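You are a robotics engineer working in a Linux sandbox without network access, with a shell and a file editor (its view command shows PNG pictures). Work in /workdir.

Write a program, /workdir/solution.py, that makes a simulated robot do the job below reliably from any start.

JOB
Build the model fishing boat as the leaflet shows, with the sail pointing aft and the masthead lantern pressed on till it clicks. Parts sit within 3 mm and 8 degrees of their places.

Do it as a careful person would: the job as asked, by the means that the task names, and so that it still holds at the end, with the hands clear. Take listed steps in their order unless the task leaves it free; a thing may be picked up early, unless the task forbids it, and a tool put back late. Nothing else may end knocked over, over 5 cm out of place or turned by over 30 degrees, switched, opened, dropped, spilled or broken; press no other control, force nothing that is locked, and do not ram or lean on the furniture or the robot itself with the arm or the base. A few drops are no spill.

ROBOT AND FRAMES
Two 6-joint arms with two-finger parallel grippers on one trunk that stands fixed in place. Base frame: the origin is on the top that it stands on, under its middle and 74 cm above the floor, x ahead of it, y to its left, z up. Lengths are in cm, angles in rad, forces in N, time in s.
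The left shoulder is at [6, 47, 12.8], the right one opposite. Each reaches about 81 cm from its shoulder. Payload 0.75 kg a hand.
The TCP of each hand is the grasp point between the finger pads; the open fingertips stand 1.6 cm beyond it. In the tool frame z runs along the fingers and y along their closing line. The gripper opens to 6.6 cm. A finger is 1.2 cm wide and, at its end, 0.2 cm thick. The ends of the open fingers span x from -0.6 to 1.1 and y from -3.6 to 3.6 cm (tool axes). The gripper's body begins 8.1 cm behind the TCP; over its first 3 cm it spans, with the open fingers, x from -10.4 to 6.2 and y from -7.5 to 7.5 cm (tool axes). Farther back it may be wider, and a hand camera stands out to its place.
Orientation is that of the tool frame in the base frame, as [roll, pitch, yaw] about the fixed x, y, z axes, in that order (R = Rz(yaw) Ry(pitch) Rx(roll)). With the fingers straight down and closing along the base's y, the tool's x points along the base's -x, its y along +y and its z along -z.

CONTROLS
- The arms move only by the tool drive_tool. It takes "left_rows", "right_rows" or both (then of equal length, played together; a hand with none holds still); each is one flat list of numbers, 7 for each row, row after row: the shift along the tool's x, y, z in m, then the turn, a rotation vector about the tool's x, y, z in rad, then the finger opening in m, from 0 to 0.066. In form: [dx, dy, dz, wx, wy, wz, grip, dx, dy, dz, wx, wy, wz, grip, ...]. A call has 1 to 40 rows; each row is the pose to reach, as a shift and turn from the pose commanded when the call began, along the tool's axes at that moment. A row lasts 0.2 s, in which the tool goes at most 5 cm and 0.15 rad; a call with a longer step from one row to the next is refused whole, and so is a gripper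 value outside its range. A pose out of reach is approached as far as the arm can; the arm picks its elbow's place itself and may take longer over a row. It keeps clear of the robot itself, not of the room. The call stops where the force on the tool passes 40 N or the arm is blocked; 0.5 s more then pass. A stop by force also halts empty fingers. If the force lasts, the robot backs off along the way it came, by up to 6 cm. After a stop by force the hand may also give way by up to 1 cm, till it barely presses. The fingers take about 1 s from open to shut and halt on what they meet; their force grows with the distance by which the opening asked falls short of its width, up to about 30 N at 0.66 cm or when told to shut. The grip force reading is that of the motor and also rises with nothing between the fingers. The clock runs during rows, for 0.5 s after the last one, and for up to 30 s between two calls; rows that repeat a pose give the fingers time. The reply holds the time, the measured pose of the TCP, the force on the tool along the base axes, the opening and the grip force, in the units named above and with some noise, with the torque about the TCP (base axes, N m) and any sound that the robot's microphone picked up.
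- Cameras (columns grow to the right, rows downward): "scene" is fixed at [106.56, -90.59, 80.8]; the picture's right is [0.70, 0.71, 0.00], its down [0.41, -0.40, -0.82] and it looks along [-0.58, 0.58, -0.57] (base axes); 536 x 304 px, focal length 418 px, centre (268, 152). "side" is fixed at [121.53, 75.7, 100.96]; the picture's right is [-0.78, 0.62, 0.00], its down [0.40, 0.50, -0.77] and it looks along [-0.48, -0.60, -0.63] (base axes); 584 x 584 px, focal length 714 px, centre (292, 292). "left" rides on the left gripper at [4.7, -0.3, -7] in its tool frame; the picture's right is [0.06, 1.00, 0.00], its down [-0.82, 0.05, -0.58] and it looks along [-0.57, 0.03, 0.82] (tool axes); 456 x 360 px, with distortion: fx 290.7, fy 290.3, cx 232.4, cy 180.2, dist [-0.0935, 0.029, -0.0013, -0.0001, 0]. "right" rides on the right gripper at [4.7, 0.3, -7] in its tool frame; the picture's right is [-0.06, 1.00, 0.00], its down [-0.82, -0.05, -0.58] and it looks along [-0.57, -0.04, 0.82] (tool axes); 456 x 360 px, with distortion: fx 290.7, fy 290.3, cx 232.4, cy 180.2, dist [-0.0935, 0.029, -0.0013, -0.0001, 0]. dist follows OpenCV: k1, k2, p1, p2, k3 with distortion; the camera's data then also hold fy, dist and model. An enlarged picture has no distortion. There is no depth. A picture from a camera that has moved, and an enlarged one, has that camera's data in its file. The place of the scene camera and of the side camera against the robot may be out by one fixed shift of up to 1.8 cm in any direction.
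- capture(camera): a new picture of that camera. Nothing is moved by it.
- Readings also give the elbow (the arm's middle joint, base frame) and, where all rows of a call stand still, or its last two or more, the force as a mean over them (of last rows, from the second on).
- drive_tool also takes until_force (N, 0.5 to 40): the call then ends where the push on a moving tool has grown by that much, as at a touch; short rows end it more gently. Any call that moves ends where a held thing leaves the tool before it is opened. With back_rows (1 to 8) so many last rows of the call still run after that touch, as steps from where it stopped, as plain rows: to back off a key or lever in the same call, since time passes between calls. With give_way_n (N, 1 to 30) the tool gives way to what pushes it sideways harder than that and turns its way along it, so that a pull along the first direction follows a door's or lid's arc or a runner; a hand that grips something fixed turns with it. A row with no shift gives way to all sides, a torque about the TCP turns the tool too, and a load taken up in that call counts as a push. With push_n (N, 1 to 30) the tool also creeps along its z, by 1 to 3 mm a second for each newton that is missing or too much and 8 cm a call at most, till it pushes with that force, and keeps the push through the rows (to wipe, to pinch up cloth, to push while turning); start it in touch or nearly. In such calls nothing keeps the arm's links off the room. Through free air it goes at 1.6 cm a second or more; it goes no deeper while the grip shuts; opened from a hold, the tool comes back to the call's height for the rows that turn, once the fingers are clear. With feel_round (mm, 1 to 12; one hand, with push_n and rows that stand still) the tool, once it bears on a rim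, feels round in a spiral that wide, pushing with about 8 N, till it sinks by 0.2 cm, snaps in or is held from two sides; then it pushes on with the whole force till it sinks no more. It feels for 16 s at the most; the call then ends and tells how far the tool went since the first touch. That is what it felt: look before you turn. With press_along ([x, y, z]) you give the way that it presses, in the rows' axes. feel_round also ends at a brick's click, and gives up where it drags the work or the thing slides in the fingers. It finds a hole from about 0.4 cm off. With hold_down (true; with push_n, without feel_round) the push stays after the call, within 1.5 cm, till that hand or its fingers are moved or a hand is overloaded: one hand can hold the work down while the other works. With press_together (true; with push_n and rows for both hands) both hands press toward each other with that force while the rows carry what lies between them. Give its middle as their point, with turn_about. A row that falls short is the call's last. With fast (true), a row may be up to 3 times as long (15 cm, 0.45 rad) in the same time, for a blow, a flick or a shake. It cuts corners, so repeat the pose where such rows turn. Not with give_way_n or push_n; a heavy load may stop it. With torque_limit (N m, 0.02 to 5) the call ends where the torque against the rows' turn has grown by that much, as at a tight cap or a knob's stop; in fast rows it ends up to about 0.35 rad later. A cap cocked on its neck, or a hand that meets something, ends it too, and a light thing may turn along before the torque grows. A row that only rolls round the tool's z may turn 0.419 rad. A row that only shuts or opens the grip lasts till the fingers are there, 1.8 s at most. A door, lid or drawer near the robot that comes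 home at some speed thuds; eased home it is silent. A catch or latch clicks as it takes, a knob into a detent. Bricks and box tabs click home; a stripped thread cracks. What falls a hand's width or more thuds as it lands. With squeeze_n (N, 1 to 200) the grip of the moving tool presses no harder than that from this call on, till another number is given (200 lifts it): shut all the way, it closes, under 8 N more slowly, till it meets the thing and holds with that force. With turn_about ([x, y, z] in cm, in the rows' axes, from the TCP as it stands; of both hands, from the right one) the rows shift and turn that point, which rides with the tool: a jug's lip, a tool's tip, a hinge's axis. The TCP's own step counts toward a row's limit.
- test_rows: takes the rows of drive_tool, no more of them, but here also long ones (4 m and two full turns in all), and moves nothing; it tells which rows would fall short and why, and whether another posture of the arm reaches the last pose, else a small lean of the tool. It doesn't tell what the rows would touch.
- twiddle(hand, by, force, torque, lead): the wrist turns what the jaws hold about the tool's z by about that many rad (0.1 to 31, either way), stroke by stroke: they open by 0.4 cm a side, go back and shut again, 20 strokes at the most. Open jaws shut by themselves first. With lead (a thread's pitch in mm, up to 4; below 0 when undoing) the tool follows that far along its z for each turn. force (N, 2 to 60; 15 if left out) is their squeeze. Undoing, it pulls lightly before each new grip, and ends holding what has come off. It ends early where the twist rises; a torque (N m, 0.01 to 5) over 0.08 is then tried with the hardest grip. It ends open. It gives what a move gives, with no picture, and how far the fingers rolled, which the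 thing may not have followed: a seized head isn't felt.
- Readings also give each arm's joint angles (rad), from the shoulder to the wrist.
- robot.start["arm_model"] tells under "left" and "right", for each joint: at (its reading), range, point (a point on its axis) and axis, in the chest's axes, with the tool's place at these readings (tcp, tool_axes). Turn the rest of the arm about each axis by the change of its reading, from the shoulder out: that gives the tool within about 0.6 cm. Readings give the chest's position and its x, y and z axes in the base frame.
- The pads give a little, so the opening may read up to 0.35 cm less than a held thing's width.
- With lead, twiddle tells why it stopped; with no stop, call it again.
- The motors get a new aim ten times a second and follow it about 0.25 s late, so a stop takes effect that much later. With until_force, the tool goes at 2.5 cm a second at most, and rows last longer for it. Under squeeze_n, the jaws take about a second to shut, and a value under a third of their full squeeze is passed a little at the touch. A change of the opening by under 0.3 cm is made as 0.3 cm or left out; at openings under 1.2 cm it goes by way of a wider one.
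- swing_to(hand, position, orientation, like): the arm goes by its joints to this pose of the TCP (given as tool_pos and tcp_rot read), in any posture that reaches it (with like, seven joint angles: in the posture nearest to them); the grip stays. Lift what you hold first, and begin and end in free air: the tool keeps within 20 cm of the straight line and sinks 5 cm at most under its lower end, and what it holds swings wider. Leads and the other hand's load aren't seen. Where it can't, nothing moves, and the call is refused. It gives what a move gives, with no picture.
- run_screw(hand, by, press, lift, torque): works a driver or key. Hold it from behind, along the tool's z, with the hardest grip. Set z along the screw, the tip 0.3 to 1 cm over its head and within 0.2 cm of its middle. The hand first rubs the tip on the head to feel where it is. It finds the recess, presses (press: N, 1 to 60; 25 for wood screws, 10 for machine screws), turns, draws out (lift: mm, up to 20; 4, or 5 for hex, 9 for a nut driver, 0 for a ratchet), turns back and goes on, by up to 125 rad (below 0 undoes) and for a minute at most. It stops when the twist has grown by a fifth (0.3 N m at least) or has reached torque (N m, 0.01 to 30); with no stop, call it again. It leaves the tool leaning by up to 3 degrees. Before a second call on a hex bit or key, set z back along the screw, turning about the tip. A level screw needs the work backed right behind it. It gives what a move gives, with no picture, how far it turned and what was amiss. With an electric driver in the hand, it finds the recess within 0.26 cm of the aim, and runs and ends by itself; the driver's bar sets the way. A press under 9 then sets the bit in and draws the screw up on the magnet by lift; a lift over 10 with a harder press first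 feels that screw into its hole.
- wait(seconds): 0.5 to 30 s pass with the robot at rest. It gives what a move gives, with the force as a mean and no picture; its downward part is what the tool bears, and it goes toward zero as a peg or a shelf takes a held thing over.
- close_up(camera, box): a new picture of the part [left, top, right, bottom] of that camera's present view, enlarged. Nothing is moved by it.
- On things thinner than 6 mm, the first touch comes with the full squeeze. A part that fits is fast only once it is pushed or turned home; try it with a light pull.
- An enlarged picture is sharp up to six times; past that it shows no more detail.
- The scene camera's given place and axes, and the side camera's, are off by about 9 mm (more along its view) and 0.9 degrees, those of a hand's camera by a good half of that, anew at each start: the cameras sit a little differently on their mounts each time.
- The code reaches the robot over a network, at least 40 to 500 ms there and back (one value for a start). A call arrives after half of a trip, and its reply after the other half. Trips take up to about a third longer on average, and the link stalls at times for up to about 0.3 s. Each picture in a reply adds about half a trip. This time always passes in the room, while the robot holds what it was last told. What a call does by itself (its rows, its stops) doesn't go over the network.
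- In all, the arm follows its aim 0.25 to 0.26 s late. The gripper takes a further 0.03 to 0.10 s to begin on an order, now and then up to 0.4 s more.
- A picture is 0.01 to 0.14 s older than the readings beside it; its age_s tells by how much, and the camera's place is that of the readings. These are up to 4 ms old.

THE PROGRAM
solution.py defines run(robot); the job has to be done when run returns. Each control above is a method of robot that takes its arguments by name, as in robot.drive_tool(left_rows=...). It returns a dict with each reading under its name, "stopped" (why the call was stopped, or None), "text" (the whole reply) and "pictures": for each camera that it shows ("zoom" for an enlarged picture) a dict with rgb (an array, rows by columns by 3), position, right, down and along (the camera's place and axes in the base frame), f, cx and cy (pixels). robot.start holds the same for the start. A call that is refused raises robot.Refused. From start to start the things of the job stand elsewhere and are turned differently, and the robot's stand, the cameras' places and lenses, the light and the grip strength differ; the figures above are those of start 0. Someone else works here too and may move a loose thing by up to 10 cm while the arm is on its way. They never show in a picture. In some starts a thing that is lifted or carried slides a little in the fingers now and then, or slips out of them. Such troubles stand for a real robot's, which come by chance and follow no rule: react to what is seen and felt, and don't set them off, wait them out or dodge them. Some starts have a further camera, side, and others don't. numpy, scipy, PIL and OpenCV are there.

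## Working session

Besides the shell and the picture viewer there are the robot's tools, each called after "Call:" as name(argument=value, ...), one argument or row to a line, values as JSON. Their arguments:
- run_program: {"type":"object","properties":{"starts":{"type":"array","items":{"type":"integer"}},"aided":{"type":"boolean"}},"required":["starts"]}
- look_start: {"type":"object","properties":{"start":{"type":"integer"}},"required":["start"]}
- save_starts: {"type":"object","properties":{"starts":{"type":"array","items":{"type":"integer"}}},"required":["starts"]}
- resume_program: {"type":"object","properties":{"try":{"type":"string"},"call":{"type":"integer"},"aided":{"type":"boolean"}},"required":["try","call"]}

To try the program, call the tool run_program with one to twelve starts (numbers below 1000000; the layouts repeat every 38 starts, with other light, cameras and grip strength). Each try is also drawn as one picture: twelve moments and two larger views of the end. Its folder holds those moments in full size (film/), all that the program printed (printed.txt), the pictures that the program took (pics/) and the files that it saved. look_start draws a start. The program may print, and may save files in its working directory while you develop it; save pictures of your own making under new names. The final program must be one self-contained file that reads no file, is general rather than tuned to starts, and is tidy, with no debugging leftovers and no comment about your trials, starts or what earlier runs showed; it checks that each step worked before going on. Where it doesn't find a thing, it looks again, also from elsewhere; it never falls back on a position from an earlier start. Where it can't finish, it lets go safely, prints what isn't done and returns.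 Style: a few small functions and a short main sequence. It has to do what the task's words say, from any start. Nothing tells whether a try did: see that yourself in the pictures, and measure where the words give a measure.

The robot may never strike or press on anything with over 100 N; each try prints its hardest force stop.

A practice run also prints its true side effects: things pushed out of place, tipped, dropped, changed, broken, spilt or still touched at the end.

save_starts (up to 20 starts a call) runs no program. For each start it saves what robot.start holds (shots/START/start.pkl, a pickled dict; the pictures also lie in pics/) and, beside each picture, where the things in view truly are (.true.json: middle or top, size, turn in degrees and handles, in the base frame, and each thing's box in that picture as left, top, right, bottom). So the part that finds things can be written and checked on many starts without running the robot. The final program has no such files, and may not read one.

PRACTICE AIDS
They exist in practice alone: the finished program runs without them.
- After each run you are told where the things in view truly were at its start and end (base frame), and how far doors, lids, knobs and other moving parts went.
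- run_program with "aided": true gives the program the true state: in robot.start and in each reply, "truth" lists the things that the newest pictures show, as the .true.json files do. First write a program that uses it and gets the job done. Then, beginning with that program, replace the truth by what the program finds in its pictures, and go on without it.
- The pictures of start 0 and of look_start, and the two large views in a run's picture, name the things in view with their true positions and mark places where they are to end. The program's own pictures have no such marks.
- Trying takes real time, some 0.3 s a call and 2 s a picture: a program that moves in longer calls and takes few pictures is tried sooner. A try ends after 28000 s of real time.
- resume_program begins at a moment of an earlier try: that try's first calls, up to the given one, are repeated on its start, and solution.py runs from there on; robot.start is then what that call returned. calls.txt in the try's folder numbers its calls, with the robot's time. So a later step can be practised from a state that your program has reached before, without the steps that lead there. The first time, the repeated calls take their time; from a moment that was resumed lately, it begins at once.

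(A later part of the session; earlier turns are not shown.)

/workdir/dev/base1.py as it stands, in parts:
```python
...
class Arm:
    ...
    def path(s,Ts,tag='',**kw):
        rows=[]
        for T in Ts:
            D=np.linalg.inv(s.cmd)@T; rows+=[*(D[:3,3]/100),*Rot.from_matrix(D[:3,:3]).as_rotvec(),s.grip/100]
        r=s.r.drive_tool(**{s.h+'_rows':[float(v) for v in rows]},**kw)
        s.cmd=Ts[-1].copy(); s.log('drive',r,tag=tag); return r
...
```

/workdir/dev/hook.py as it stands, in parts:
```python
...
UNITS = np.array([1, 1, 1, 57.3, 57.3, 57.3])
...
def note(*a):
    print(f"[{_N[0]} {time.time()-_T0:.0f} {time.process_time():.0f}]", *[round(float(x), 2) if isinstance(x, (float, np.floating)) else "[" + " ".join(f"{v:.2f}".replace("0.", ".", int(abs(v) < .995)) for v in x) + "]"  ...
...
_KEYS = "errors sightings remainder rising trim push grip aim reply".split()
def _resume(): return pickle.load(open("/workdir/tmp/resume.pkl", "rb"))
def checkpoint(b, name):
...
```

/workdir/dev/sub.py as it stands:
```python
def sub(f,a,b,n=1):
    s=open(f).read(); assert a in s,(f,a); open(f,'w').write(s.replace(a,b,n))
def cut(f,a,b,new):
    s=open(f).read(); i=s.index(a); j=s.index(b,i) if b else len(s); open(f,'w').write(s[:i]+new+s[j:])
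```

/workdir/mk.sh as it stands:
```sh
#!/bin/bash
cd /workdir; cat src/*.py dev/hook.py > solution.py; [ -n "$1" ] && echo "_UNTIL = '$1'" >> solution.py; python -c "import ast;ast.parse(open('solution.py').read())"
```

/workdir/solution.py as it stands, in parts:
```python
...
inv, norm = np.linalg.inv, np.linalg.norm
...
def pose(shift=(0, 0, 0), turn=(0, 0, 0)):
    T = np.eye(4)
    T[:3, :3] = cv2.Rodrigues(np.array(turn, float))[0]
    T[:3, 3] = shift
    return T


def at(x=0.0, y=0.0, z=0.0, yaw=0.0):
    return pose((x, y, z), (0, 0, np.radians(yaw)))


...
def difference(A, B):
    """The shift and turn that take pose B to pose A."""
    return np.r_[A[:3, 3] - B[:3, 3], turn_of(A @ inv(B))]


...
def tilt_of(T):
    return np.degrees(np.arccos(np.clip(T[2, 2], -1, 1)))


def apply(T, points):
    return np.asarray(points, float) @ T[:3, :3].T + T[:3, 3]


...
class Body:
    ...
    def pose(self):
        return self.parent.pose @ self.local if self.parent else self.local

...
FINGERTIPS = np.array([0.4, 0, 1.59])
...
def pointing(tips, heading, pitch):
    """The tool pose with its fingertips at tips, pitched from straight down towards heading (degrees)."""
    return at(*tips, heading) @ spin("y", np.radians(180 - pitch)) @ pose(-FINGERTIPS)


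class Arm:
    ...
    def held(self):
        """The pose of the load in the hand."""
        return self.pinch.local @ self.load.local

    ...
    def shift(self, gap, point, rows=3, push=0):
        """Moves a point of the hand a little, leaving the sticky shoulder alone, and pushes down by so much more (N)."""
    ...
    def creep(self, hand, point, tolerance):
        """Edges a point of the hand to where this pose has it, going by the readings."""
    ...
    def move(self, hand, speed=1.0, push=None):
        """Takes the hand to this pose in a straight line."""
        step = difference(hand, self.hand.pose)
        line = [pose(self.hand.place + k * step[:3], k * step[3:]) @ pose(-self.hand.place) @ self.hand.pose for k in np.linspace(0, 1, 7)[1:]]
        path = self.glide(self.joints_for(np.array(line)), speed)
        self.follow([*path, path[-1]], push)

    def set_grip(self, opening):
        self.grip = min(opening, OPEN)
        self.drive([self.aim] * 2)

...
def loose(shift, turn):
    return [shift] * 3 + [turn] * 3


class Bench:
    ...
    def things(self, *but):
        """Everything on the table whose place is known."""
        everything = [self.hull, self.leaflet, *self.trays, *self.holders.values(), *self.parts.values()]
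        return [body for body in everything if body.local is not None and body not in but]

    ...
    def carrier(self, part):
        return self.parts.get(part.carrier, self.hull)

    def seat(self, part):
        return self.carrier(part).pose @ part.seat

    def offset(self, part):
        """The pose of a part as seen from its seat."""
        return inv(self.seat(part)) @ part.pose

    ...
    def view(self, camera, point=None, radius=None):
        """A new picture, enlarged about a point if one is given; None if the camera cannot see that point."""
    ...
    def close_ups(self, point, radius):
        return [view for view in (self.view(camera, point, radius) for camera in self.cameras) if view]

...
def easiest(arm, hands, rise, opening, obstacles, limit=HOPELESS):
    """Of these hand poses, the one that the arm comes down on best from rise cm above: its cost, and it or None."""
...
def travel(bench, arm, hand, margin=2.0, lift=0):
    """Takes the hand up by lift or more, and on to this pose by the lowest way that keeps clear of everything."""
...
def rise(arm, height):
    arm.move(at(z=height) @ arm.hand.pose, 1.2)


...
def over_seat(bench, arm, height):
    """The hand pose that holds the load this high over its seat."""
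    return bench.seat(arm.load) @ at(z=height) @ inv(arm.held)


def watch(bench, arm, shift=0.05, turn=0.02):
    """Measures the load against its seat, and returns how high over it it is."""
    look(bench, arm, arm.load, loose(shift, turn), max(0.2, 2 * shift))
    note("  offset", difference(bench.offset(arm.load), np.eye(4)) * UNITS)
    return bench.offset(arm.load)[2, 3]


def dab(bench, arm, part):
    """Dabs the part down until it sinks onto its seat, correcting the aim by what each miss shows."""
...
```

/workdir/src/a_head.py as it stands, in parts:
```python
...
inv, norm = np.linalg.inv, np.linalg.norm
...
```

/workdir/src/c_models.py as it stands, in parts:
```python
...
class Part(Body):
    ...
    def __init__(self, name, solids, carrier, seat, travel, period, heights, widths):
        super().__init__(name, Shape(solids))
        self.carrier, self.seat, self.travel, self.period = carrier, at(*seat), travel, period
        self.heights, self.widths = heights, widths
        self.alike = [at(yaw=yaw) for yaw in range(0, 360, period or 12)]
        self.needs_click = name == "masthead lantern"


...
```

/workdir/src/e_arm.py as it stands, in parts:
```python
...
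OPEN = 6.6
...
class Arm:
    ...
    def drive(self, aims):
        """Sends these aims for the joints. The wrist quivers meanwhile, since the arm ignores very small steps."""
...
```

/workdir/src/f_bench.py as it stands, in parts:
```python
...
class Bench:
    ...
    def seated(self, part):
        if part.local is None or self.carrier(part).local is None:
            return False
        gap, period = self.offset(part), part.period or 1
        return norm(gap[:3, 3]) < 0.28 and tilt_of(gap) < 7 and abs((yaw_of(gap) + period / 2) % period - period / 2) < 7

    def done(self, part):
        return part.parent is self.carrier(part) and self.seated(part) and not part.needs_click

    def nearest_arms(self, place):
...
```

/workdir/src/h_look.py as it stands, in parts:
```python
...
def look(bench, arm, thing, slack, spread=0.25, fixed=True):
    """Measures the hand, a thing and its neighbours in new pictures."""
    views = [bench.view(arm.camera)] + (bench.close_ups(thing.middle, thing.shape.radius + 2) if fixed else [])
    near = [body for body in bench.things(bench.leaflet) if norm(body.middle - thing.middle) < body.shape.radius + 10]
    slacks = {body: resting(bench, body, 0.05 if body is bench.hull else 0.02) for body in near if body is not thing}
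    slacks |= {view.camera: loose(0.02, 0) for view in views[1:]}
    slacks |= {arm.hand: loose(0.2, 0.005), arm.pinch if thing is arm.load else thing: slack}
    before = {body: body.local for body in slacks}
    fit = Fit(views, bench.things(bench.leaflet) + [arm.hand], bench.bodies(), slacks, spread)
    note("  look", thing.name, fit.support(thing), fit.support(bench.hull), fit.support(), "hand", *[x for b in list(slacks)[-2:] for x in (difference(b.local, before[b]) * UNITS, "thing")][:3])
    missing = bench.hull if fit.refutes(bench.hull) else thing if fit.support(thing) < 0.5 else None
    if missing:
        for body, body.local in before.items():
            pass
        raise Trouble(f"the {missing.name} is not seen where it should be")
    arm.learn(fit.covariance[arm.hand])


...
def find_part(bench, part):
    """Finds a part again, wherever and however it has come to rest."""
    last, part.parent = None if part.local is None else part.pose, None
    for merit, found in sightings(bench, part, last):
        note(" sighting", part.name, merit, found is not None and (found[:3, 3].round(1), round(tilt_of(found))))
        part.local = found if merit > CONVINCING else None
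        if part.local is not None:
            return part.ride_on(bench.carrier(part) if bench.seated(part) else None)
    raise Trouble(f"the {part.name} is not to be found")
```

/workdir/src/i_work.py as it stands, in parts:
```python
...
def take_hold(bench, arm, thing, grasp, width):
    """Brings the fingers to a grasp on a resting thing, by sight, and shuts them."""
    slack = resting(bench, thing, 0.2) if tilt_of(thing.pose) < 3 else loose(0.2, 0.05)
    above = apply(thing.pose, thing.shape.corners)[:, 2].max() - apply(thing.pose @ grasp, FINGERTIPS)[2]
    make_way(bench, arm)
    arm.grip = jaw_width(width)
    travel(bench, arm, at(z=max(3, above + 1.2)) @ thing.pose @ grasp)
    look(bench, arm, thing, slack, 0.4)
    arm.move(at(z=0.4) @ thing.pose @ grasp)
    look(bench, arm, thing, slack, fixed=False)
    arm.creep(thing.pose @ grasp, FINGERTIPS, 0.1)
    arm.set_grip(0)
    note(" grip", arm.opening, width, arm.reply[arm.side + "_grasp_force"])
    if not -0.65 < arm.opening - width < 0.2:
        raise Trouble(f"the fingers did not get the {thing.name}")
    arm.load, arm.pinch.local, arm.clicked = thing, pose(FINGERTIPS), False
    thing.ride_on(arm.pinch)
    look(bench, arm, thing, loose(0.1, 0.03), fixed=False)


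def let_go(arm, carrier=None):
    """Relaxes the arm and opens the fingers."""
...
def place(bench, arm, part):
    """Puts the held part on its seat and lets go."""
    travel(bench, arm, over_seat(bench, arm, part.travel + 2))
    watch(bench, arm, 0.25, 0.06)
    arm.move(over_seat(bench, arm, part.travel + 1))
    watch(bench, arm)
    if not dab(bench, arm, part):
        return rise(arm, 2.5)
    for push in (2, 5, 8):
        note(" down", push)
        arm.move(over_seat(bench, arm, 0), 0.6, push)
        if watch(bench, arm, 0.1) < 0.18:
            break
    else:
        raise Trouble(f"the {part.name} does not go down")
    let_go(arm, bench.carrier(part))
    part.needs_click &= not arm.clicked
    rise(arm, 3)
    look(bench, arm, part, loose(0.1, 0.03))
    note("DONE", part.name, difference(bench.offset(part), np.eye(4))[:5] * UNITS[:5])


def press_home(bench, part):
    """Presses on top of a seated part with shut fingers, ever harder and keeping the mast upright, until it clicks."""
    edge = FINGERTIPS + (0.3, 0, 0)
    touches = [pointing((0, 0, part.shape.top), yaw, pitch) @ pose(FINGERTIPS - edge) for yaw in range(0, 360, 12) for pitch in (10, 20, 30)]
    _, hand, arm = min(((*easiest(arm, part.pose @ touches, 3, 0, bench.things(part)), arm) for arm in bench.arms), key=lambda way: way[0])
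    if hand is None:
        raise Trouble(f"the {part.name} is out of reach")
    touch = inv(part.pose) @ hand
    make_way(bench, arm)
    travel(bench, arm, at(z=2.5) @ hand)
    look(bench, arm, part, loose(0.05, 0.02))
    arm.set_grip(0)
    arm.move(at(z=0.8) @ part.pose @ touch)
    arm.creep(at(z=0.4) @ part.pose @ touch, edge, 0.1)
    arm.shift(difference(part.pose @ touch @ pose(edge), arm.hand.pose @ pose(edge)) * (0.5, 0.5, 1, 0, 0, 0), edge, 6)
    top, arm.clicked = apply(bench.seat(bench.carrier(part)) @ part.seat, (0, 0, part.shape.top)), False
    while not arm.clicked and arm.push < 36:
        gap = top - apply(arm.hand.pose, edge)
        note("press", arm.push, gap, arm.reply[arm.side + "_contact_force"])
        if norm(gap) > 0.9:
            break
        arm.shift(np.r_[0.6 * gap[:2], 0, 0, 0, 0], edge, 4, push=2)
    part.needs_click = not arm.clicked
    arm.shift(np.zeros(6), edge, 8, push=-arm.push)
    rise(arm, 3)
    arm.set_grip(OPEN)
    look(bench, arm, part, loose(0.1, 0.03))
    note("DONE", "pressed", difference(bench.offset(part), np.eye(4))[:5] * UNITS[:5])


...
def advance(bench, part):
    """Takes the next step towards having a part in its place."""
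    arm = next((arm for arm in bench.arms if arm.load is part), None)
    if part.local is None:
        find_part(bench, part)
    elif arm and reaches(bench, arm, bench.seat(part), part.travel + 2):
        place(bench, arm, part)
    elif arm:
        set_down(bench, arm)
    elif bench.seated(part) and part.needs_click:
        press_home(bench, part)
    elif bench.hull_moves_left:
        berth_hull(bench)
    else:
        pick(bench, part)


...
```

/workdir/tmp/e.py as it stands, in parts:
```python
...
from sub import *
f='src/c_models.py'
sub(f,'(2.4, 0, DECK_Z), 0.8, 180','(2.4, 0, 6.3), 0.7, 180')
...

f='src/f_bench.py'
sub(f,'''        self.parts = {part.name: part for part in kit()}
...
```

```bash
cd /workdir && grep -n "def press" -A22 old/src_016/h_work.py; python - <<'E'
import sys; sys.path.insert(0,'dev')
from sub import *
sub('dev/hook.py','open("/workdir/tmp/resume.pkl", "rb")','open("/workdir/tmp/resume_%s.pkl" % os.getcwd().split("start")[-1], "rb")')
sub('src/h_look.py','found is not None and (found[:3, 3].round(1), round(tilt_of(found))))','*([] if found is None else [found[:3, 3], tilt_of(found)]))')
sub('src/h_look.py','''        for body, body.local in before.items():
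            pass
''','''        for body in slacks:
            body.local = before[body]
''')
E
cat > tmp/exp1.py <<'E'

def press_home(bench, part):
    edge = FINGERTIPS + (0.3, 0, 0)
    touches = [pointing((0, 0, part.shape.top), yaw, pitch) @ pose(FINGERTIPS - edge) for yaw in range(0, 360, 12) for pitch in (10, 20, 30)]
    _, hand, arm = min(((*easiest(arm, part.pose @ touches, 3, 0, bench.things(part)), arm) for arm in bench.arms), key=lambda way: way[0])
    touch = inv(part.pose) @ hand
    travel(bench, arm, at(z=2.5) @ hand)
    look(bench, arm, part, loose(0.05, 0.02))
    for limit in (16, 24, 30, 34):
        arm.set_grip(0)
        arm.move(at(z=0.8) @ part.pose @ touch)
        arm.creep(at(z=0.4) @ part.pose @ touch, edge, 0.1)
        arm.shift(difference(part.pose @ touch @ pose(edge), arm.hand.pose @ pose(edge)) * (0.5, 0.5, 1, 0, 0, 0), edge, 6)
        top, arm.clicked = apply(bench.seat(bench.carrier(part)) @ part.seat, (0, 0, part.shape.top)), False
        while not arm.clicked and arm.push < limit:
            gap = top - apply(arm.hand.pose, edge)
            note("press", arm.push, gap, arm.reply[arm.side + "_contact_force"], _TRUTH["masthead lantern"]["centre"])
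            arm.shift(np.r_[0.6 * gap[:2], 0, 0, 0, 0], edge, 4, push=min(limit - arm.push, 3))
        bench.close_ups(part.middle, 3); bench.view(arm.camera, part.middle, 2.5)
        part.needs_click = not arm.clicked
        while arm.push > 0:
            gap = top - apply(arm.hand.pose, edge)
            note("relax", arm.push, gap, arm.reply[arm.side + "_contact_force"], _TRUTH["masthead lantern"]["centre"])
            arm.shift(np.r_[0.6 * gap[:2], 0, 0, 0, 0], edge, 4, push=-min(arm.push, 6))
        rise(arm, 2)
        arm.set_grip(4)
        look(bench, arm, part, loose(0.1, 0.03))
        note("DONE", "pressed", difference(bench.offset(part), np.eye(4))[:5] * UNITS[:5])
        if arm.clicked: break
    raise KeyboardInterrupt
E
./mk.sh; cat tmp/exp1.py >> solution.py; cp runs/018_start2/state_490.pkl tmp/resume_2.pkl; cp runs/018_start19/state_457.pkl tmp/resume_19.pkl
```

```text
128:def press_home(bench, arm, part):
129-    """Presses ever harder, keeping the mast upright, until the part clicks."""
130-    upright = bench.seat(bench.carrier(part)) @ part.seat
131-    while not arm.clicked and arm.push < 32:
132-        gap = difference(upright, part.pose) * (1, 1, 0, 0, 0, 0)
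133-        arm.shift(0.6 * gap, part.local[:3, 3], 4, push=2)
134-        note("press", arm.push, difference(upright, part.pose) * UNITS, arm.reply[arm.side + "_contact_force"])
135-    watch(bench, arm, 0.2, 0.05)
136-
137-
138-def place(bench, arm, part):
139-    arm.clicked = False
140-    travel(bench, arm, over_seat(bench, part, part.travel + 2))
141-    for _ in range(4):
142-        watch(bench, arm, 0.25, 0.06)
143-        arm.move(over_seat(bench, part, part.travel + 1))
144-        watch(bench, arm)
145-        if dab(bench, arm, part):
146-            break
147-        arm.move(over_seat(bench, part, part.travel + 2.5))
148-    else:
149-        raise Trouble(f"the {part.name} does not go on")
150-    if part.name == "masthead lantern":
```

Call:
resume_program(
  try="018_start2",
  call=490,
  aided=true,
)

```text
start 2: the program ran to its end; ended at 1532 s after 296 calls; force stops 2, the hardest at 40 N; side effects: none; picture: runs/019_start2/film.png
truly, at the start (base frame, cm): model boat hull middle [49.4, -7.8, 6.2], turned -7.0 degrees; cabin block middle [44.5, -36.7, 1.7], turned 86.0 degrees; wheelhouse block middle [45.2, -27.7, 1.9], turned 86.0 degrees; wheelhouse roof middle [53.0, -37.3, 1.7], turned 86.0 degrees; boat funnel middle [53.2, -28.3, 3.1], turned 86.0 degrees; red side lantern middle [60.8, -39.9, 1.4], turned 86.0 degrees; green side lantern middle [61.2, -34.4, 1.4], turned 86.0 degrees; model lifebuoy middle [61.7, -28.4, 1.0], turned 86.0 degrees; foremast middle [43.6, 21.8, 6.5], turned 90.0 degrees; mizzen sail middle [43.6, 30.3, 6.0], turned 90.0 degrees; hatch cover middle [52.1, 22.2, 1.4], turned 90.0 degrees; model capstan middle [52.1, 31.7, 1.8], turned 90.0 degrees; lookout barrel middle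 [60.6, 22.2, 1.2], turned 90.0 degrees; masthead lantern middle [60.6, 31.7, 1.6], turned 90.0 degrees; boat leaflet middle [18.9, -0.4, 13.3], turned 98.0 degrees; teal parts tray middle [52.1, 26.7, 1.2], turned 90.0 degrees
truly, at the end (base frame, cm): model boat hull middle [41.2, 1.3, 6.2], turned 67.0 degrees; cabin block middle [39.4, -2.9, 7.4], turned 67.0 degrees; wheelhouse block middle [39.4, -2.9, 10.0], turned 67.0 degrees; wheelhouse roof middle [39.4, -2.9, 12.6], turned 67.0 degrees; boat funnel middle [37.3, -7.9, 8.8], turned 137.0 degrees; red side lantern middle [38.6, -0.3, 13.5], turned 130.0 degrees; green side lantern middle [41.8, -1.7, 13.5], turned 99.0 degrees; model lifebuoy middle [38.8, -4.3, 13.1], turned 123.0 degrees; foremast middle [44.1, 8.1, 12.2], turned 85.0 degrees; mizzen sail middle [35.0, -13.3, 11.7], turned 67.0 degrees; hatch cover middle [42.2, 3.5, 7.2], turned 67.0 degrees; model capstan middle [45.7, 11.9, 7.5], turned 44.0 degrees; lookout barrel middle [44.1, 8.1, 14.9], turned 74.0 degrees; masthead lantern middle [44.1, 8.1, 18.4], turned 62.0 degrees; boat leaflet middle [18.9, -0.4, 13.3], turned 98.0 degrees; teal parts tray middle [52.1, 26.8, 1.2], turned 90.0 degrees
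Trouble: stopped in row 4 (left hand): the force on the tool passed its limit at 40 N (the readings are from after the stop)
Trouble: stopped in row 2 (left hand): the force on the tool passed its limit at 40 N (the readings are from after the stop)
```

```bash
cd /workdir; grep -v "creep\|seek" runs/019_start2/notes.txt | sed -n '/DONE mast/,$p' | cut -c1-150 | sed -E 's/^\[([0-9]+) [0-9]+ [0-9]+\] */\1 /' | awk '/press|relax/{n++; if(n%2 && !/ 3[0-9]\.0 /) next} {print}' | head -120
```

```text
523 DONE masthead lantern [.01 .05 .16 -.26 .24]
527 look masthead lantern 0.81 0.84 0.77 hand [.01 -.04 .01 -.01 -.15 .04] thing [.01 .00 -.00 .08 -.08 -.03]
533 press 3.0 [.16 -.17 -.23] [-0.6, 0.3, 0.6] [44.0, 8.2, 18.5]
535 press 9.0 [.18 -.23 -.19] [2.2, -1.3, 10.1] [43.9, 8.3, 18.4]
537 press 15.0 [.18 -.16 -.15] [-1.3, 2.4, 13.6] [44.0, 8.2, 18.4]
542 relax 10.0 [.00 .06 -.25] [-1.3, 1.0, 8.5] [44.1, 8.0, 18.5]
549 look masthead lantern 0.81 0.84 0.77 hand [-.02 .01 .01 .06 .06 -.14] thing [.00 -.01 .00 -.03 -.06 -.02]
549 DONE pressed [.02 .05 .16 -.21 .09]
554 press 3.0 [-.13 -.05 -.24] [-1.9, 1.4, 5.2] [44.1, 8.1, 18.4]
556 press 9.0 [.24 -.24 -.15] [-4.1, 3.3, 11.0] [43.8, 8.2, 18.4]
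558 press 15.0 [.09 -.17 -.11] [4.2, -5.7, 24.2] [44.0, 8.1, 18.4]
560 press 21.0 [.08 -.08 -.06] [8.2, -7.5, 33.3] [43.9, 8.1, 18.3]
561 TEXT drive_tool ['stopped in row 4 (left hand): the force on the tool passed its limit at 40 N (the readings are from after the stop); t
561 TROUBLE stopped in row 4 (left hand): the force on the tool passed its limit at 40 N (the readings are from after the stop)
565 TEXT drive_tool ['heard: snap']
570 hull found 0.77 [42.08 .91] 66.62
572 sighting masthead lantern 0.25 [45.05 7.69 17.34] 0.18
576 look masthead lantern 0.79 0.84 0.78 hand [.02 -.01 .04 .01 -.03 -.01] thing [.01 .01 .00 .01 .05 -.05]
582 press 3.0 [.04 -.09 -.10] [9.2, -8.6, 3.4] [44.1, 8.1, 18.4]
584 press 9.0 [.20 -.09 -.07] [9.9, -9.4, 10.7] [43.9, 8.1, 18.3]
586 press 15.0 [.10 -.20 -.05] [5.5, -4.0, 14.5] [44.0, 8.2, 18.3]
591 relax 10.0 [-.03 .14 -.10] [2.0, -1.8, 7.7] [44.2, 7.9, 18.3]
598 look masthead lantern 0.8 0.84 0.78 hand [.01 -.00 .02 -.02 .01 .01] thing [-.00 -.01 .00 -.03 -.06 -.06]
598 DONE pressed [.02 .05 .03 -.44 .14]
604 press 3.0 [.03 -.13 -.12] [12.4, -11.9, 9.8] [44.0, 8.2, 18.4]
606 press 9.0 [.15 -.13 -.08] [8.4, -9.1, 13.5] [43.9, 8.2, 18.3]
608 press 15.0 [.19 -.21 -.08] [-7.0, 6.7, 9.3] [43.9, 8.2, 18.3]
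610 press 21.0 [.12 -.12 -.05] [-7.6, 7.2, 14.2] [44.0, 8.2, 18.3]
615 relax 18.0 [-.05 .03 -.08] [1.1, -0.5, 16.8] [44.1, 8.0, 18.3]
617 relax 6.0 [-.20 .22 -.15] [-9.9, 10.7, -4.5] [44.3, 7.9, 18.4]
623 look masthead lantern 0.8 0.84 0.77 hand [-.00 -.01 .02 .02 .04 -.02] thing [.00 -.01 .01 .27 -.11 .16]
628 press 0.0 [-.01 -.00 -.17] [13.1, -13.0, 6.0] [44.1, 8.1, 18.4]
630 press 6.0 [.16 -.10 -.12] [10.8, -10.6, 11.2] [43.9, 8.2, 18.3]
632 press 12.0 [.16 -.12 -.11] [2.7, -2.3, 11.2] [43.9, 8.2, 18.3]
634 press 18.0 [.19 -.16 -.09] [1.1, -0.1, 17.1] [43.9, 8.2, 18.3]
636 press 24.0 [.16 -.16 -.08] [-0.8, 0.7, 22.8] [43.9, 8.2, 18.3]
641 relax 30.0 [.04 .04 -.09] [1.9, -2.1, 30.6] [44.0, 8.0, 18.3]
643 relax 18.0 [-.12 .14 -.08] [-4.8, 4.6, 11.9] [44.2, 7.9, 18.3]
645 relax 6.0 [-.24 .18 -.17] [-5.4, 5.5, -1.4] [44.2, 7.9, 18.4]
651 look masthead lantern 0.79 0.84 0.78 hand [-.02 .02 -.04 -.00 -.03 -.00] thing [.00 .01 -.00 .05 -.08 -.13]
656 press 0.0 [-.09 .07 -.10] [5.3, -5.9, 8.0] [44.1, 8.1, 18.4]
658 press 6.0 [.09 -.07 -.07] [7.4, -7.2, 15.9] [44.0, 8.2, 18.3]
660 press 12.0 [.15 -.12 -.06] [1.6, -1.9, 19.0] [43.9, 8.2, 18.3]
662 press 18.0 [.07 -.10 -.06] [8.1, -7.3, 30.6] [44.0, 8.2, 18.3]
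664 press 24.0 [.09 -.00 -.06] [-2.5, 2.1, 29.2] [44.0, 8.1, 18.3]
666 TEXT drive_tool ['stopped in row 2 (left hand): the force on the tool passed its limit at 40 N (the readings are from after the stop); t
666 TROUBLE stopped in row 2 (left hand): the force on the tool passed its limit at 40 N (the readings are from after the stop)
675 hull found 0.77 [42.08 .91] 66.61
677 sighting masthead lantern 0.24 [45.04 7.69 17.35] 0.38
681 look masthead lantern 0.79 0.84 0.78 hand [.08 -.01 .08 .10 -.05 .26] thing [.01 .02 -.00 -.30 .02 -.03]
686 press 0.0 [.03 .07 -.17] [13.5, -14.0, 7.2] [44.1, 8.1, 18.4]
688 press 6.0 [.11 -.11 -.12] [9.2, -9.0, 8.0] [44.0, 8.2, 18.4]
690 press 12.0 [.13 -.13 -.11] [4.4, -3.0, 10.9] [44.0, 8.2, 18.3]
695 relax 16.0 [.16 -.16 -.10] [2.0, -1.8, 14.7] [44.0, 8.3, 18.3]
697 relax 4.0 [-.27 .26 -.38] [4.6, -4.1, 4.4] [44.1, 8.1, 18.4]
703 look masthead lantern 0.79 0.85 0.78 hand [-.05 .02 -.01 -.07 .03 -.27] thing [.00 .00 .01 .19 -.25 .07]
707 press 0.0 [.01 .09 -.15] [-3.0, 2.5, 0.5] [44.1, 8.1, 18.4]
709 press 6.0 [-.03 .03 -.10] [6.8, -7.1, 13.4] [44.1, 8.1, 18.3]
711 press 12.0 [.23 -.14 -.09] [-1.1, 0.8, 15.9] [43.9, 8.3, 18.3]
713 press 18.0 [.18 -.12 -.09] [5.2, -5.4, 27.4] [44.0, 8.3, 18.3]
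718 relax 24.0 [.13 -.02 -.06] [5.7, -6.1, 35.0] [44.0, 8.2, 18.3]
720 relax 12.0 [-.19 .17 -.08] [-2.5, 1.8, 15.9] [44.3, 8.0, 18.3]
727 look masthead lantern 0.79 0.84 0.77 hand [.00 -.03 -.01 .03 -.01 .01] thing [-.01 -.01 .00 .14 .09 -.06]
727 DONE pressed [.02 .04 .04 .04 .01]
733 press 3.0 [.10 -.05 -.11] [3.9, -4.9, 2.1] [44.0, 8.2, 18.4]
735 press 9.0 [.19 -.17 -.07] [-1.2, 0.8, 4.9] [43.9, 8.3, 18.3]
737 press 15.0 [.17 -.16 -.06] [0.5, -0.2, 12.1] [43.9, 8.3, 18.3]
739 press 21.0 [.12 -.08 -.06] [0.2, -0.5, 20.1] [44.0, 8.2, 18.3]
741 press 27.0 [.08 -.03 -.05] [6.9, -6.5, 30.9] [44.0, 8.2, 18.3]
745 relax 30.0 [.11 -.04 -.04] [0.5, -1.6, 30.2] [44.0, 8.2, 18.3]
746 relax 24.0 [-.10 .04 -.08] [3.0, -4.4, 25.2] [44.2, 8.1, 18.3]
748 relax 12.0 [-.21 .24 -.10] [3.7, -4.0, 13.2] [44.3, 7.9, 18.3]
755 look masthead lantern 0.79 0.84 0.78 hand [-.00 .02 -.00 -.05 .09 -.06] thing [.01 .00 -.00 -.09 -.05 -.09]
755 DONE pressed [.03 .04 .04 -.05 -.04]
761 press 3.0 [.12 -.09 -.13] [10.2, -9.5, 5.2] [44.1, 8.1, 18.4]
763 press 9.0 [.16 -.18 -.08] [-1.0, 0.3, 5.3] [44.1, 8.2, 18.3]
765 press 15.0 [.16 -.16 -.07] [-3.7, 2.8, 10.2] [44.1, 8.1, 18.3]
767 press 21.0 [.11 -.10 -.06] [7.2, -7.3, 23.1] [44.1, 8.1, 18.3]
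769 press 27.0 [.11 -.07 -.05] [6.4, -7.1, 30.1] [44.1, 8.0, 18.3]
770 press 30.0 [.13 -.05 -.05] [8.9, -8.6, 36.3] [44.1, 8.0, 18.3]
771 press 33.0 [.19 -.09 -.05] [-4.2, 3.6, 29.4] [44.1, 8.1, 18.3]
775 relax 34.0 [.13 -.10 -.03] [7.2, -6.1, 36.7] [44.1, 8.1, 18.3]
776 relax 28.0 [-.07 .07 -.06] [-3.3, 2.7, 22.3] [44.3, 7.9, 18.3]
778 relax 16.0 [-.22 .23 -.08] [0.7, -0.3, 13.6] [44.4, 7.8, 18.3]
780 relax 4.0 [-.21 .16 -.15] [-5.5, 5.3, -3.0] [44.4, 7.8, 18.4]
786 look masthead lantern 0.79 0.85 0.78 hand [-.00 .01 -.03 -.02 -.12 .02] thing [-.00 -.00 -.00 -.02 .09 -.10]
786 end
```

```bash
cd /workdir && grep -h -B3 "heard: snap" runs/01[0-7]*/notes.txt | cut -c1-150; grep -h -A4 "heard: snap" runs/016*/notes.txt | cut -c1-150; cat > tmp/exp2.py <<'E'

def place(bench, arm, part):
    travel(bench, arm, over_seat(bench, arm, part.travel + 2))
    watch(bench, arm, 0.25, 0.06)
    arm.move(over_seat(bench, arm, part.travel + 1))
    watch(bench, arm)
    if not dab(bench, arm, part):
        return rise(arm, 2.5)
    arm.move(over_seat(bench, arm, 0), 0.6, 2)
    watch(bench, arm, 0.1)
    upright = bench.seat(bench.carrier(part)) @ part.seat
    try:
      while not arm.clicked and arm.push < 36:
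        gap = difference(upright, part.pose) * (1, 1, 0, 0, 0, 0)
        arm.shift(0.6 * gap, arm.held[:3, 3], 4, push=2)
        note("press", arm.push, difference(upright, part.pose) * UNITS, arm.reply[arm.side + "_contact_force"], _TRUTH["masthead lantern"]["centre"])
    except Trouble: arm.shift(np.zeros(6), FINGERTIPS)
    watch(bench, arm, 0.2, 0.05)
    raise KeyboardInterrupt
E
./mk.sh; cat tmp/exp2.py >> solution.py
```

```text
[584 1328 79] press 15 [7.0, -7.5, 14.5]
[587 1334 81]   look masthead lantern 0.68 0.83 0.75 hand [.02 .01 -.01 .00 .07 -.05] thing [-.02 -.00 .00 .07 -.66 -.02]
[587 1334 81]   offset [.03 .09 .24 4.38 -1.88 .22]
[588 1353 81] TEXT drive_tool ['heard: snap']
--
[530 1677 219] press 20.0 [.02 -.04 -.09 -.08 .62 .78] [1.7, -1.2, 16.7]
[531 1686 219] press 22.0 [.08 -.02 -.07 -.25 .47 .74] [3.3, -2.9, 17.3]
[532 1695 219] press 24.0 [.14 -.08 .35 -.60 .01 .88] [4.2, -4.5, 19.5]
[533 1703 219] TEXT drive_tool ['heard: snap']
--
[475 1732 209] press 14.0 [.03 -.10 -.11 -.63 -.16 -.68] [-1.3, 1.4, 10.6]
[476 1744 209] press 16.0 [.04 -.13 -.10 -.66 -.11 -.35] [7.7, -7.5, 17.9]
[477 1756 209] press 18.0 [.10 -.02 -.09 -.24 -.26 -.51] [-0.1, -1.2, 14.8]
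[478 1766 209] TEXT drive_tool ['heard: snap']
--
[460 1448 201] press 14.0 [.05 -.07 -.20 .32 .15 -.32] [7.0, -6.8, 15.0]
[461 1455 201] press 16.0 [.08 -.08 -.20 .41 .07 -.70] [3.6, -3.4, 15.0]
[462 1462 201] press 18.0 [.14 .02 -.20 .52 -.04 -.26] [5.4, -4.7, 17.4]
[463 1468 201] TEXT drive_tool ['heard: snap']
[533 1703 219] TEXT drive_tool ['heard: snap']
[533 1703 219] press 26.0 [.12 -.05 .49 -.52 .07 .63] [4.3, -4.2, 20.0]
[536 1713 222]   look masthead lantern 0.69 0.81 0.74 hand [.05 -.04 .03 .10 .06 -.05] thing [-.13 .01 -.55 -.32 -.27 .10]
[536 1713 222]   offset [-.02 .00 .19 .12 -.95 -.02]
[542 1749 226]   look masthead lantern 0.72 0.82 0.75 hand [-.01 .01 .01 -.08 .02 -.14] thing [-.10 -.26 .00 .03 .59 -.09]
--
[478 1766 209] TEXT drive_tool ['heard: snap']
[478 1766 209] press 20.0 [.03 -.04 -.01 -.56 -.24 -.72] [-5.6, 7.0, 12.5]
[481 1777 212]   look masthead lantern 0.72 0.81 0.74 hand [-.01 -.15 .02 .17 .25 .19] thing [.00 -.01 -.05 -.05 -.65 -.23]
[481 1777 212]   offset [-.01 .00 .06 -.02 -.23 .45]
[487 1817 214]   look masthead lantern 0.76 0.81 0.74 hand [-.02 .02 .01 -.04 -.13 -.01] thing [-.05 -.15 .03 .25 -.07 .17]
--
[463 1468 201] TEXT drive_tool ['heard: snap']
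[463 1468 201] press 20.0 [.09 -.08 -.08 .48 .16 -.46] [-3.1, 2.2, 14.9]
[466 1474 203]   look masthead lantern 0.74 0.84 0.78 hand [.05 .02 .05 .10 .07 .06] thing [-.00 -.00 .01 -.13 .03 -.23]
[466 1474 203]   offset [-.00 -.00 .15 .14 .06 .37]
[472 1503 206]   look masthead lantern 0.81 0.83 0.79 hand [-.03 .02 -.03 -.06 -.04 -.05] thing [-.03 -.07 -.05 .06 -.20 .08]
```

Call:
resume_program(
  try="018_start2",
  call=490,
  aided=true,
)

```text
start 2: the program ran to its end; ended at 1106 s after 43 calls; force stops 0; side effects: boat lantern is still touched; picture: runs/020_start2/film.png
truly, at the start (base frame, cm): model boat hull middle [49.4, -7.8, 6.2], turned -7.0 degrees; cabin block middle [44.5, -36.7, 1.7], turned 86.0 degrees; wheelhouse block middle [45.2, -27.7, 1.9], turned 86.0 degrees; wheelhouse roof middle [53.0, -37.3, 1.7], turned 86.0 degrees; boat funnel middle [53.2, -28.3, 3.1], turned 86.0 degrees; red side lantern middle [60.8, -39.9, 1.4], turned 86.0 degrees; green side lantern middle [61.2, -34.4, 1.4], turned 86.0 degrees; model lifebuoy middle [61.7, -28.4, 1.0], turned 86.0 degrees; foremast middle [43.6, 21.8, 6.5], turned 90.0 degrees; mizzen sail middle [43.6, 30.3, 6.0], turned 90.0 degrees; hatch cover middle [52.1, 22.2, 1.4], turned 90.0 degrees; model capstan middle [52.1, 31.7, 1.8], turned 90.0 degrees; lookout barrel middle [60.6, 22.2, 1.2], turned 90.0 degrees; masthead lantern middle [60.6, 31.7, 1.6], turned 90.0 degrees; boat leaflet middle [18.9, -0.4, 13.3], turned 98.0 degrees; teal parts tray middle [52.1, 26.7, 1.2], turned 90.0 degrees
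truly, at the end (base frame, cm): model boat hull middle [41.2, 1.3, 6.2], turned 67.0 degrees; cabin block middle [39.4, -2.9, 7.4], turned 67.0 degrees; wheelhouse block middle [39.4, -2.9, 10.0], turned 67.0 degrees; wheelhouse roof middle [39.4, -2.9, 12.6], turned 67.0 degrees; boat funnel middle [37.3, -7.8, 8.8], turned 137.0 degrees; red side lantern middle [38.6, -0.3, 13.5], turned 130.0 degrees; green side lantern middle [41.8, -1.6, 13.5], turned 99.0 degrees; model lifebuoy middle [38.8, -4.3, 13.1], turned 123.0 degrees; foremast middle [44.0, 8.2, 12.2], turned 85.0 degrees; mizzen sail middle [35.0, -13.3, 11.7], turned 67.0 degrees; hatch cover middle [42.1, 3.5, 7.2], turned 67.0 degrees; model capstan middle [45.6, 11.9, 7.5], turned 44.0 degrees; lookout barrel middle [43.9, 8.2, 14.9], turned 72.0 degrees; masthead lantern middle [43.9, 8.3, 18.3], turned 54.0 degrees; teal parts tray middle [52.1, 26.8, 1.2], turned 90.0 degrees; boat leaflet middle [18.9, -0.4, 13.3], turned 98.0 degrees
```

```bash
cd /workdir; tail -26 runs/020_start2/notes.txt | cut -c1-170
```

```text
[499 20 2]  grip 1.46 1.6 32.6
[500 22 2]   look masthead lantern 0.67 0.0 0.74 hand [.05 .09 -.06 -.11 -.02 .06] thing [-.01 .03 .02 .44 .07 -.20]
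[505 41 4]   look masthead lantern 0.76 0.85 0.76 hand [-.00 .03 -.01 -.07 -.04 .01] thing [-.03 .01 .06 -.37 .58 .06]
[505 41 4]   offset [-.06 -.11 2.91 .23 -.54 -.32]
[509 53 5]   look masthead lantern 0.75 0.84 0.77 hand [.02 -.02 .04 .07 -.00 -.08] thing [.00 .00 -.00 -.01 .04 .03]
[509 53 5]   offset [-.10 .03 1.85 -.28 .12 -.08]
[510 58 5]   gap [.08 .03 -.50 -.05 .29 .36]
[510 58 5]  enter
[514 78 7]   look masthead lantern 0.75 0.84 0.77 hand [.01 -.03 -.01 -.02 .05 .02] thing [-.00 -.00 .01 .02 -.05 -.02]
[514 78 7]   offset [.01 -.05 .92 -.37 -.09 .09]
[515 92 7]  enter
[519 113 8]   look masthead lantern 0.74 0.84 0.77 hand [.02 .01 .03 .03 .01 .02] thing [.00 .00 -.00 -.04 -.08 .03]
[519 113 8]   offset [.07 .11 .15 .05 .03 .23]
[523 150 10]   look masthead lantern 0.74 0.84 0.77 hand [-.01 -.02 -.04 -.07 -.08 -.01] thing [.00 -.00 -.00 .04 -.01 -.01]
[523 150 10]   offset [.06 .11 .14 -.85 .65 .28]
[524 171 10] press 4.0 [.00 .12 -.04 -.65 -.44 .27] [-2.4, 2.2, 8.6] [44.1, 8.0, 18.4]
[525 182 10] press 6.0 [-.02 .04 -.04 -.76 -.39 .23] [0.1, -0.5, 12.0] [44.1, 8.1, 18.4]
[526 194 10] press 8.0 [.06 -.02 -.04 -.84 -.66 -.11] [-3.8, 2.3, 11.4] [44.0, 8.1, 18.4]
[527 207 10] press 10.0 [.13 -.11 -.02 -1.32 -.79 .22] [4.9, -5.5, 17.9] [43.9, 8.2, 18.4]
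[528 220 10] press 12.0 [.10 -.10 -.01 -1.27 -.75 .34] [1.0, -1.3, 18.9] [44.0, 8.2, 18.4]
[529 233 10] press 14.0 [.05 -.06 .08 -1.07 -.62 -.06] [3.8, -4.2, 22.9] [44.0, 8.2, 18.4]
[530 245 10] TEXT drive_tool ['heard: snap']
[530 245 10] press 16.0 [.19 -.18 .28 -1.57 -1.03 .24] [-7.6, 6.8, 16.5] [43.9, 8.3, 18.3]
[533 261 11]   look masthead lantern 0.73 0.84 0.78 hand [.03 .01 .04 .06 .09 .13] thing [-.08 -.00 -.18 .00 -2.68 .13]
[533 261 11]   offset [.05 .10 .02 -.43 .23 -.16]
[533 261 11] end
```

```bash
cd /workdir && python - <<'E'
import sys; sys.path.insert(0,'dev')
from sub import *
f='src/i_work.py'
sub(f,'arm.load, arm.pinch.local, arm.clicked = thing, pose(FINGERTIPS), False','arm.load, arm.pinch.local = thing, pose(FINGERTIPS)')
sub(f,'''def place(bench, arm, part):''','''def bear_down(bench, arm, part, point):
    """Presses ever harder on a seated part with a point of the hand, keeping the mast upright, until it clicks."""
    upright = apply(bench.seat(bench.carrier(part)) @ part.seat @ inv(part.pose) @ arm.hand.pose, point)
    relaxed, push, height = arm.aim, arm.push, arm.hand.place[2]
    while not arm.clicked and arm.push < 40 and arm.hand.place[2] > height - 0.6:
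        gap = upright - apply(arm.hand.pose, point)
        note("press", arm.push, gap, arm.reply[arm.side + "_contact_force"])
        if norm(gap[:2]) > 0.8 or norm(arm.reply[arm.side + "_contact_force"]) > 33:
            break
        arm.shift(np.r_[0.6 * gap[:2], 0, 0, 0, 0], point, 4, push=2)
    arm.drive(np.linspace(arm.aim, relaxed, 8))
    arm.push = push


def place(bench, arm, part):''')
sub(f,'''    let_go(arm, bench.carrier(part))
    part.needs_click &= not arm.clicked
''','''    if bench.awaits_click(part):
        bear_down(bench, arm, part, FINGERTIPS)
    let_go(arm, bench.carrier(part))
''')
sub(f,'if watch(bench, arm, 0.1) < 0.18:','if watch(bench, arm, 0.1) < 0.18 + 0.1 * part.clicks:')
cut(f,'    top, arm.clicked = apply','    rise(arm, 3)\n    arm.set_grip(OPEN)','    bear_down(bench, arm, part, edge)\n')
sub(f,'"""Presses on top of a seated part with shut fingers, ever harder and keeping the mast upright, until it clicks."""','"""Presses with shut fingers on top of a seated part that has not clicked yet."""')
sub(f,'elif bench.seated(part) and part.needs_click:','elif bench.seated(part) and bench.awaits_click(part):')
sub('src/c_models.py','self.needs_click = name','self.clicks = name')
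sub('src/f_bench.py','''    def done(self, part):
        return part.parent is self.carrier(part) and self.seated(part) and not part.needs_click
''','''    def awaits_click(self, part):
        return part.clicks and not any(arm.clicked for arm in self.arms)

    def done(self, part):
        return part.parent is self.carrier(part) and self.seated(part) and not self.awaits_click(part)
''')
E
./mk.sh
```

```text
(no output)
```

Call:
resume_program(
  try="018_start19",
  call=457,
  aided=true,
)

```text
start 19: the program ran to its end; ended at 1045 s after 134 calls; force stops 0; side effects: none; picture: runs/021_start19/film.png
truly, at the start (base frame, cm): model boat hull middle [54.0, -9.6, 6.2], turned -3.0 degrees; cabin block middle [44.6, -41.9, 1.7], turned 92.0 degrees; wheelhouse block middle [44.3, -32.9, 1.9], turned 92.0 degrees; wheelhouse roof middle [53.1, -41.6, 1.7], turned 92.0 degrees; boat funnel middle [52.3, -32.6, 3.1], turned 92.0 degrees; red side lantern middle [61.2, -43.3, 1.4], turned 92.0 degrees; green side lantern middle [61.0, -37.8, 1.4], turned 92.0 degrees; model lifebuoy middle [60.8, -31.8, 1.0], turned 92.0 degrees; foremast middle [45.2, 22.6, 6.5], turned 90.0 degrees; mizzen sail middle [45.2, 31.2, 6.0], turned 90.0 degrees; hatch cover middle [53.7, 23.1, 1.4], turned 90.0 degrees; model capstan middle [53.7, 32.6, 1.8], turned 90.0 degrees; lookout barrel middle [62.2, 23.1, 1.2], turned 90.0 degrees; masthead lantern middle [62.2, 32.6, 1.6], turned 90.0 degrees; boat leaflet middle [23.3, -16.6, 13.3], turned 82.0 degrees; teal parts tray middle [53.7, 27.6, 1.2], turned 90.0 degrees
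truly, at the end (base frame, cm): model boat hull middle [46.1, 0.8, 6.2], turned 66.0 degrees; cabin block middle [44.3, -3.3, 7.4], turned 67.0 degrees; wheelhouse block middle [44.3, -3.3, 10.0], turned 67.0 degrees; wheelhouse roof middle [44.2, -3.4, 12.6], turned 66.0 degrees; boat funnel middle [42.1, -8.3, 8.8], turned 134.0 degrees; red side lantern middle [43.5, -0.8, 13.5], turned 143.0 degrees; green side lantern middle [46.6, -2.2, 13.5], turned 148.0 degrees; model lifebuoy middle [43.6, -4.8, 13.1], turned 129.0 degrees; foremast middle [49.1, 7.5, 12.2], turned 75.0 degrees; mizzen sail middle [39.7, -13.8, 11.7], turned 66.0 degrees; hatch cover middle [47.1, 3.0, 7.2], turned 66.0 degrees; model capstan middle [50.7, 11.3, 7.5], turned 50.0 degrees; lookout barrel middle [49.1, 7.6, 14.9], turned -56.0 degrees; masthead lantern middle [49.1, 7.5, 18.4], turned 63.0 degrees; teal parts tray middle [52.5, -37.6, 0.6], turned 92.0 degrees; teal parts tray middle [53.7, 27.7, 1.2], turned 90.0 degrees
Trouble: the barrel is not seen where it should be
The boat is built.
```

```bash
cd /workdir; grep -v creep runs/021_start19/notes.txt | cut -c1-150 | head -90
```

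```text
[457 1204 2] CHECKPOINT cabin
[457 1204 2] CHECKPOINT wheelhouse
[457 1204 2] CHECKPOINT roof
[457 1204 2] CHECKPOINT red lantern
[457 1204 2] CHECKPOINT green lantern
[457 1204 2] CHECKPOINT lifebuoy
[457 1204 2] CHECKPOINT funnel
[457 1204 2] CHECKPOINT sail
[457 1204 2] CHECKPOINT hatch cover
[457 1204 2] CHECKPOINT capstan
[457 1204 2] CHECKPOINT foremast
[457 1204 2] CHECKPOINT barrel
[457 1205 2]   plan left 2.56
[457 1205 2] PICK barrel left 28.0 28.01 2.6
[461 1216 3]   look barrel 0.82 0.0 0.78 hand [.05 -.04 -.00 .07 -.08 .07] thing [.02 -.03 .00 -.00 .00 .06]
[463 1220 3]   look barrel 0.11 0.0 0.5 hand [-.19 -.10 -.10 -.20 -.07 .08] thing [.29 -.12 .00 .00 .00 .07]
[463 1220 3] TROUBLE the barrel is not seen where it should be
[472 1235 5] hull found 0.77 [45.96 2.00] 65.98
[474 1237 5]  sighting barrel 0.07 [49.14 8.59 14.30] 1.87
[476 1239 5]  sighting barrel 0.03 [61.97 24.40 .48] 1.74
[484 1245 6]    seek barrel [58.00 25.00 .00] 0.0 0.58 0.62 0.22 [60.43 29.91 .08]
[484 1246 7]    seek barrel [58.00 25.00 .00] 90.0 0.47 0.33 0.05 [60.10 30.93 1.31]
[484 1246 7]    seek barrel [58.00 25.00 .00] 180.0 0.57 0.59 0.2 [60.40 29.95 1.38]
[484 1247 7]    seek barrel [53.66 28.90 .50] 0.0 0.71 0.76 0.41 [60.58 29.42 .50]
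[484 1248 9]    seek barrel [53.66 28.90 .50] 90.0 0.5 0.36 0.07 [60.16 30.41 1.79]
[484 1248 9]    seek barrel [53.66 28.90 .50] 180.0 0.71 0.77 0.42 [60.58 29.43 1.83]
[484 1249 9]    seek barrel [58.00 .00 .00] 0.0 0.25 0.28 0.02 [71.21 3.68 .01]
[484 1250 11]    seek barrel [58.00 .00 .00] 90.0 0.32 0.23 0.02 [71.03 -10.08 1.33]
[484 1250 11]    seek barrel [58.00 .00 .00] 180.0 0.24 0.24 0.01 [71.16 3.44 1.32]
[484 1251 11]    seek barrel [58.00 50.00 .00] 0.0 0.37 0.19 0.01 [61.99 40.47 -.02]
[484 1251 12]    seek barrel [58.00 50.00 .00] 90.0 0.45 0.23 0.02 [52.24 53.95 1.33]
[484 1252 12]    seek barrel [58.00 50.00 .00] 180.0 0.37 0.15 0.01 [61.95 40.71 1.33]
[484 1252 12]  sighting barrel 0.42 [60.58 29.43 1.83] 179.61
[484 1252 13]   plan left 14
[484 1253 14]   plan left 14
[484 1255 16]   plan left 14
[484 1257 18]   plan left 14
[484 1259 20]   plan left 14
[484 1260 21]   plan left 14
[484 1261 22]   plan left 14
[484 1262 23]   plan left 14
[484 1264 25]   plan left 14
[484 1265 26]   plan left 10.13
[484 1265 26] PICK barrel left 135.0 44.64 2.6
[489 1292 26]   look barrel 0.8 0.0 0.76 hand [.05 -.04 .01 .06 .14 -.07] thing [.02 -.01 .02 .66 -.00 .06]
[491 1296 26]   look barrel 0.73 0.0 0.71 hand [-.04 -.03 -.07 .10 .31 -.10] thing [.04 .06 -.06 .94 -.26 -.15]
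[495 1300 26]  grip 2.45 2.6 31.7
[496 1301 27]   look barrel 0.76 0.0 0.71 hand [.05 .14 -.05 .12 .14 -.02] thing [.07 .02 -.14 .25 1.48 -.31]
[497 1306 27] SET DOWN [35.45 27.37 1.32] 90.0
[504 1354 27]   plan left 2.9
[504 1354 27] PICK barrel left 55.0 35.17 2.6
[509 1368 28]   look barrel 0.65 0.84 0.75 hand [.09 -.02 .02 -.01 .25 .05] thing [-.12 -.31 -.06 -.47 -.35 .57]
[511 1372 28]   look barrel 0.75 0.0 0.77 hand [-.01 -.02 -.10 -.03 -.13 .06] thing [.04 -.03 .11 1.53 -1.28 -.36]
[512 1374 28]  grip 2.41 2.6 32.2
[513 1375 28]   look barrel 0.72 0.0 0.76 hand [.01 -.02 -.01 .03 -.03 -.09] thing [.02 -.04 -.02 -.32 .30 .45]
[518 1392 30]   look barrel 0.73 0.82 0.77 hand [.03 -.04 -.02 -.05 .03 -.03] thing [-.12 -.03 .24 .00 -.12 -.85]
[518 1392 30]   offset [-.28 -.05 5.68 .53 .55 .19]
[522 1400 31]   look barrel 0.74 0.82 0.78 hand [-.05 -.01 .01 .04 -.09 -.09] thing [.00 -.00 .00 -.06 .13 .02]
[522 1400 31]   offset [.03 .06 4.88 .32 -.17 .40]
[523 1404 31]   gap [-.01 -.11 -.20 .19 .92 -.24]
[523 1404 31]  enter
[527 1417 32]   look barrel 0.77 0.82 0.78 hand [.01 -.01 .01 .06 -.07 .05] thing [.02 .00 -.00 -.00 .71 .01]
[527 1417 32]   offset [.03 .01 3.46 -1.78 -.63 .64]
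[527 1417 32]  down 2
[531 1465 34]   look barrel 0.76 0.83 0.79 hand [.00 .02 -.00 .01 .16 .06] thing [-.02 -.00 .00 .08 -.72 .00]
[531 1465 34]   offset [.00 .03 -.04 -.03 .18 .28]
[537 1494 35]   look barrel 0.76 0.83 0.78 hand [.03 .01 .03 .02 .21 -.20] thing [.01 -.00 .01 .64 -.42 -.17]
[537 1494 35] DONE barrel [-.00 .01 .00 .50 -.24]
[537 1494 35] CHECKPOINT masthead lantern
[537 1494 35]   plan left 2.35
[537 1494 35] PICK masthead lantern left 28.0 28.01 1.6
[541 1502 36]   look masthead lantern 0.81 0.0 0.74 hand [.02 -.05 .03 .18 .23 -.01] thing [-.00 -.01 -.00 .00 -.00 -.35]
[543 1505 36]   look masthead lantern 0.79 0.0 0.77 hand [-.23 .04 -.05 -.09 .02 .26] thing [-.28 .04 -.00 .00 -.00 .13]
[545 1508 36]  grip 1.43 1.6 32.2
[546 1508 36]   look masthead lantern 0.75 0.0 0.71 hand [-.07 .03 .03 -.23 -.06 .04] thing [-.03 -.05 .04 .15 -.24 -.09]
[551 1523 38]   look masthead lantern 0.74 0.83 0.77 hand [-.00 -.08 .00 -.02 -.08 -.13] thing [.01 -.00 .00 -.30 .61 -.61]
[551 1523 38]   offset [-.11 -.21 2.84 .37 -.21 .13]
[555 1532 39]   look masthead lantern 0.76 0.83 0.79 hand [-.00 .05 .01 .08 .02 .04] thing [-.00 .01 .00 -.04 .03 .08]
[555 1532 39]   offset [-.03 .09 1.79 .36 -.10 .02]
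[556 1536 39]   gap [.12 -.00 -.41 -.17 -.20 .13]
[556 1536 39]  enter
[560 1549 41]   look masthead lantern 0.76 0.84 0.79 hand [-.01 -.02 -.02 -.05 .01 -.01] thing [.00 -.00 -.00 .11 -.09 -.08]
[560 1549 41]   offset [-.05 -.01 .28 .14 .41 -.20]
[560 1549 41]  down 2
[564 1580 43]   look masthead lantern 0.76 0.83 0.79 hand [-.01 -.04 .02 .00 -.01 .05] thing [-.00 -.00 .00 .03 .02 -.04]
[564 1580 43]   offset [.00 .03 .10 .55 -.44 -.24]
[564 1580 43] press 2.0 [.14 -.07 -.11] [5.1, -5.8, 0.1]
[565 1599 43] press 4.0 [.13 -.11 -.10] [8.5, -7.0, 4.8]
[566 1609 43] press 6.0 [.22 -.04 -.07] [4.1, -3.4, 4.2]
[567 1619 43] press 8.0 [.18 -.09 -.07] [1.3, -0.8, 5.2]
```

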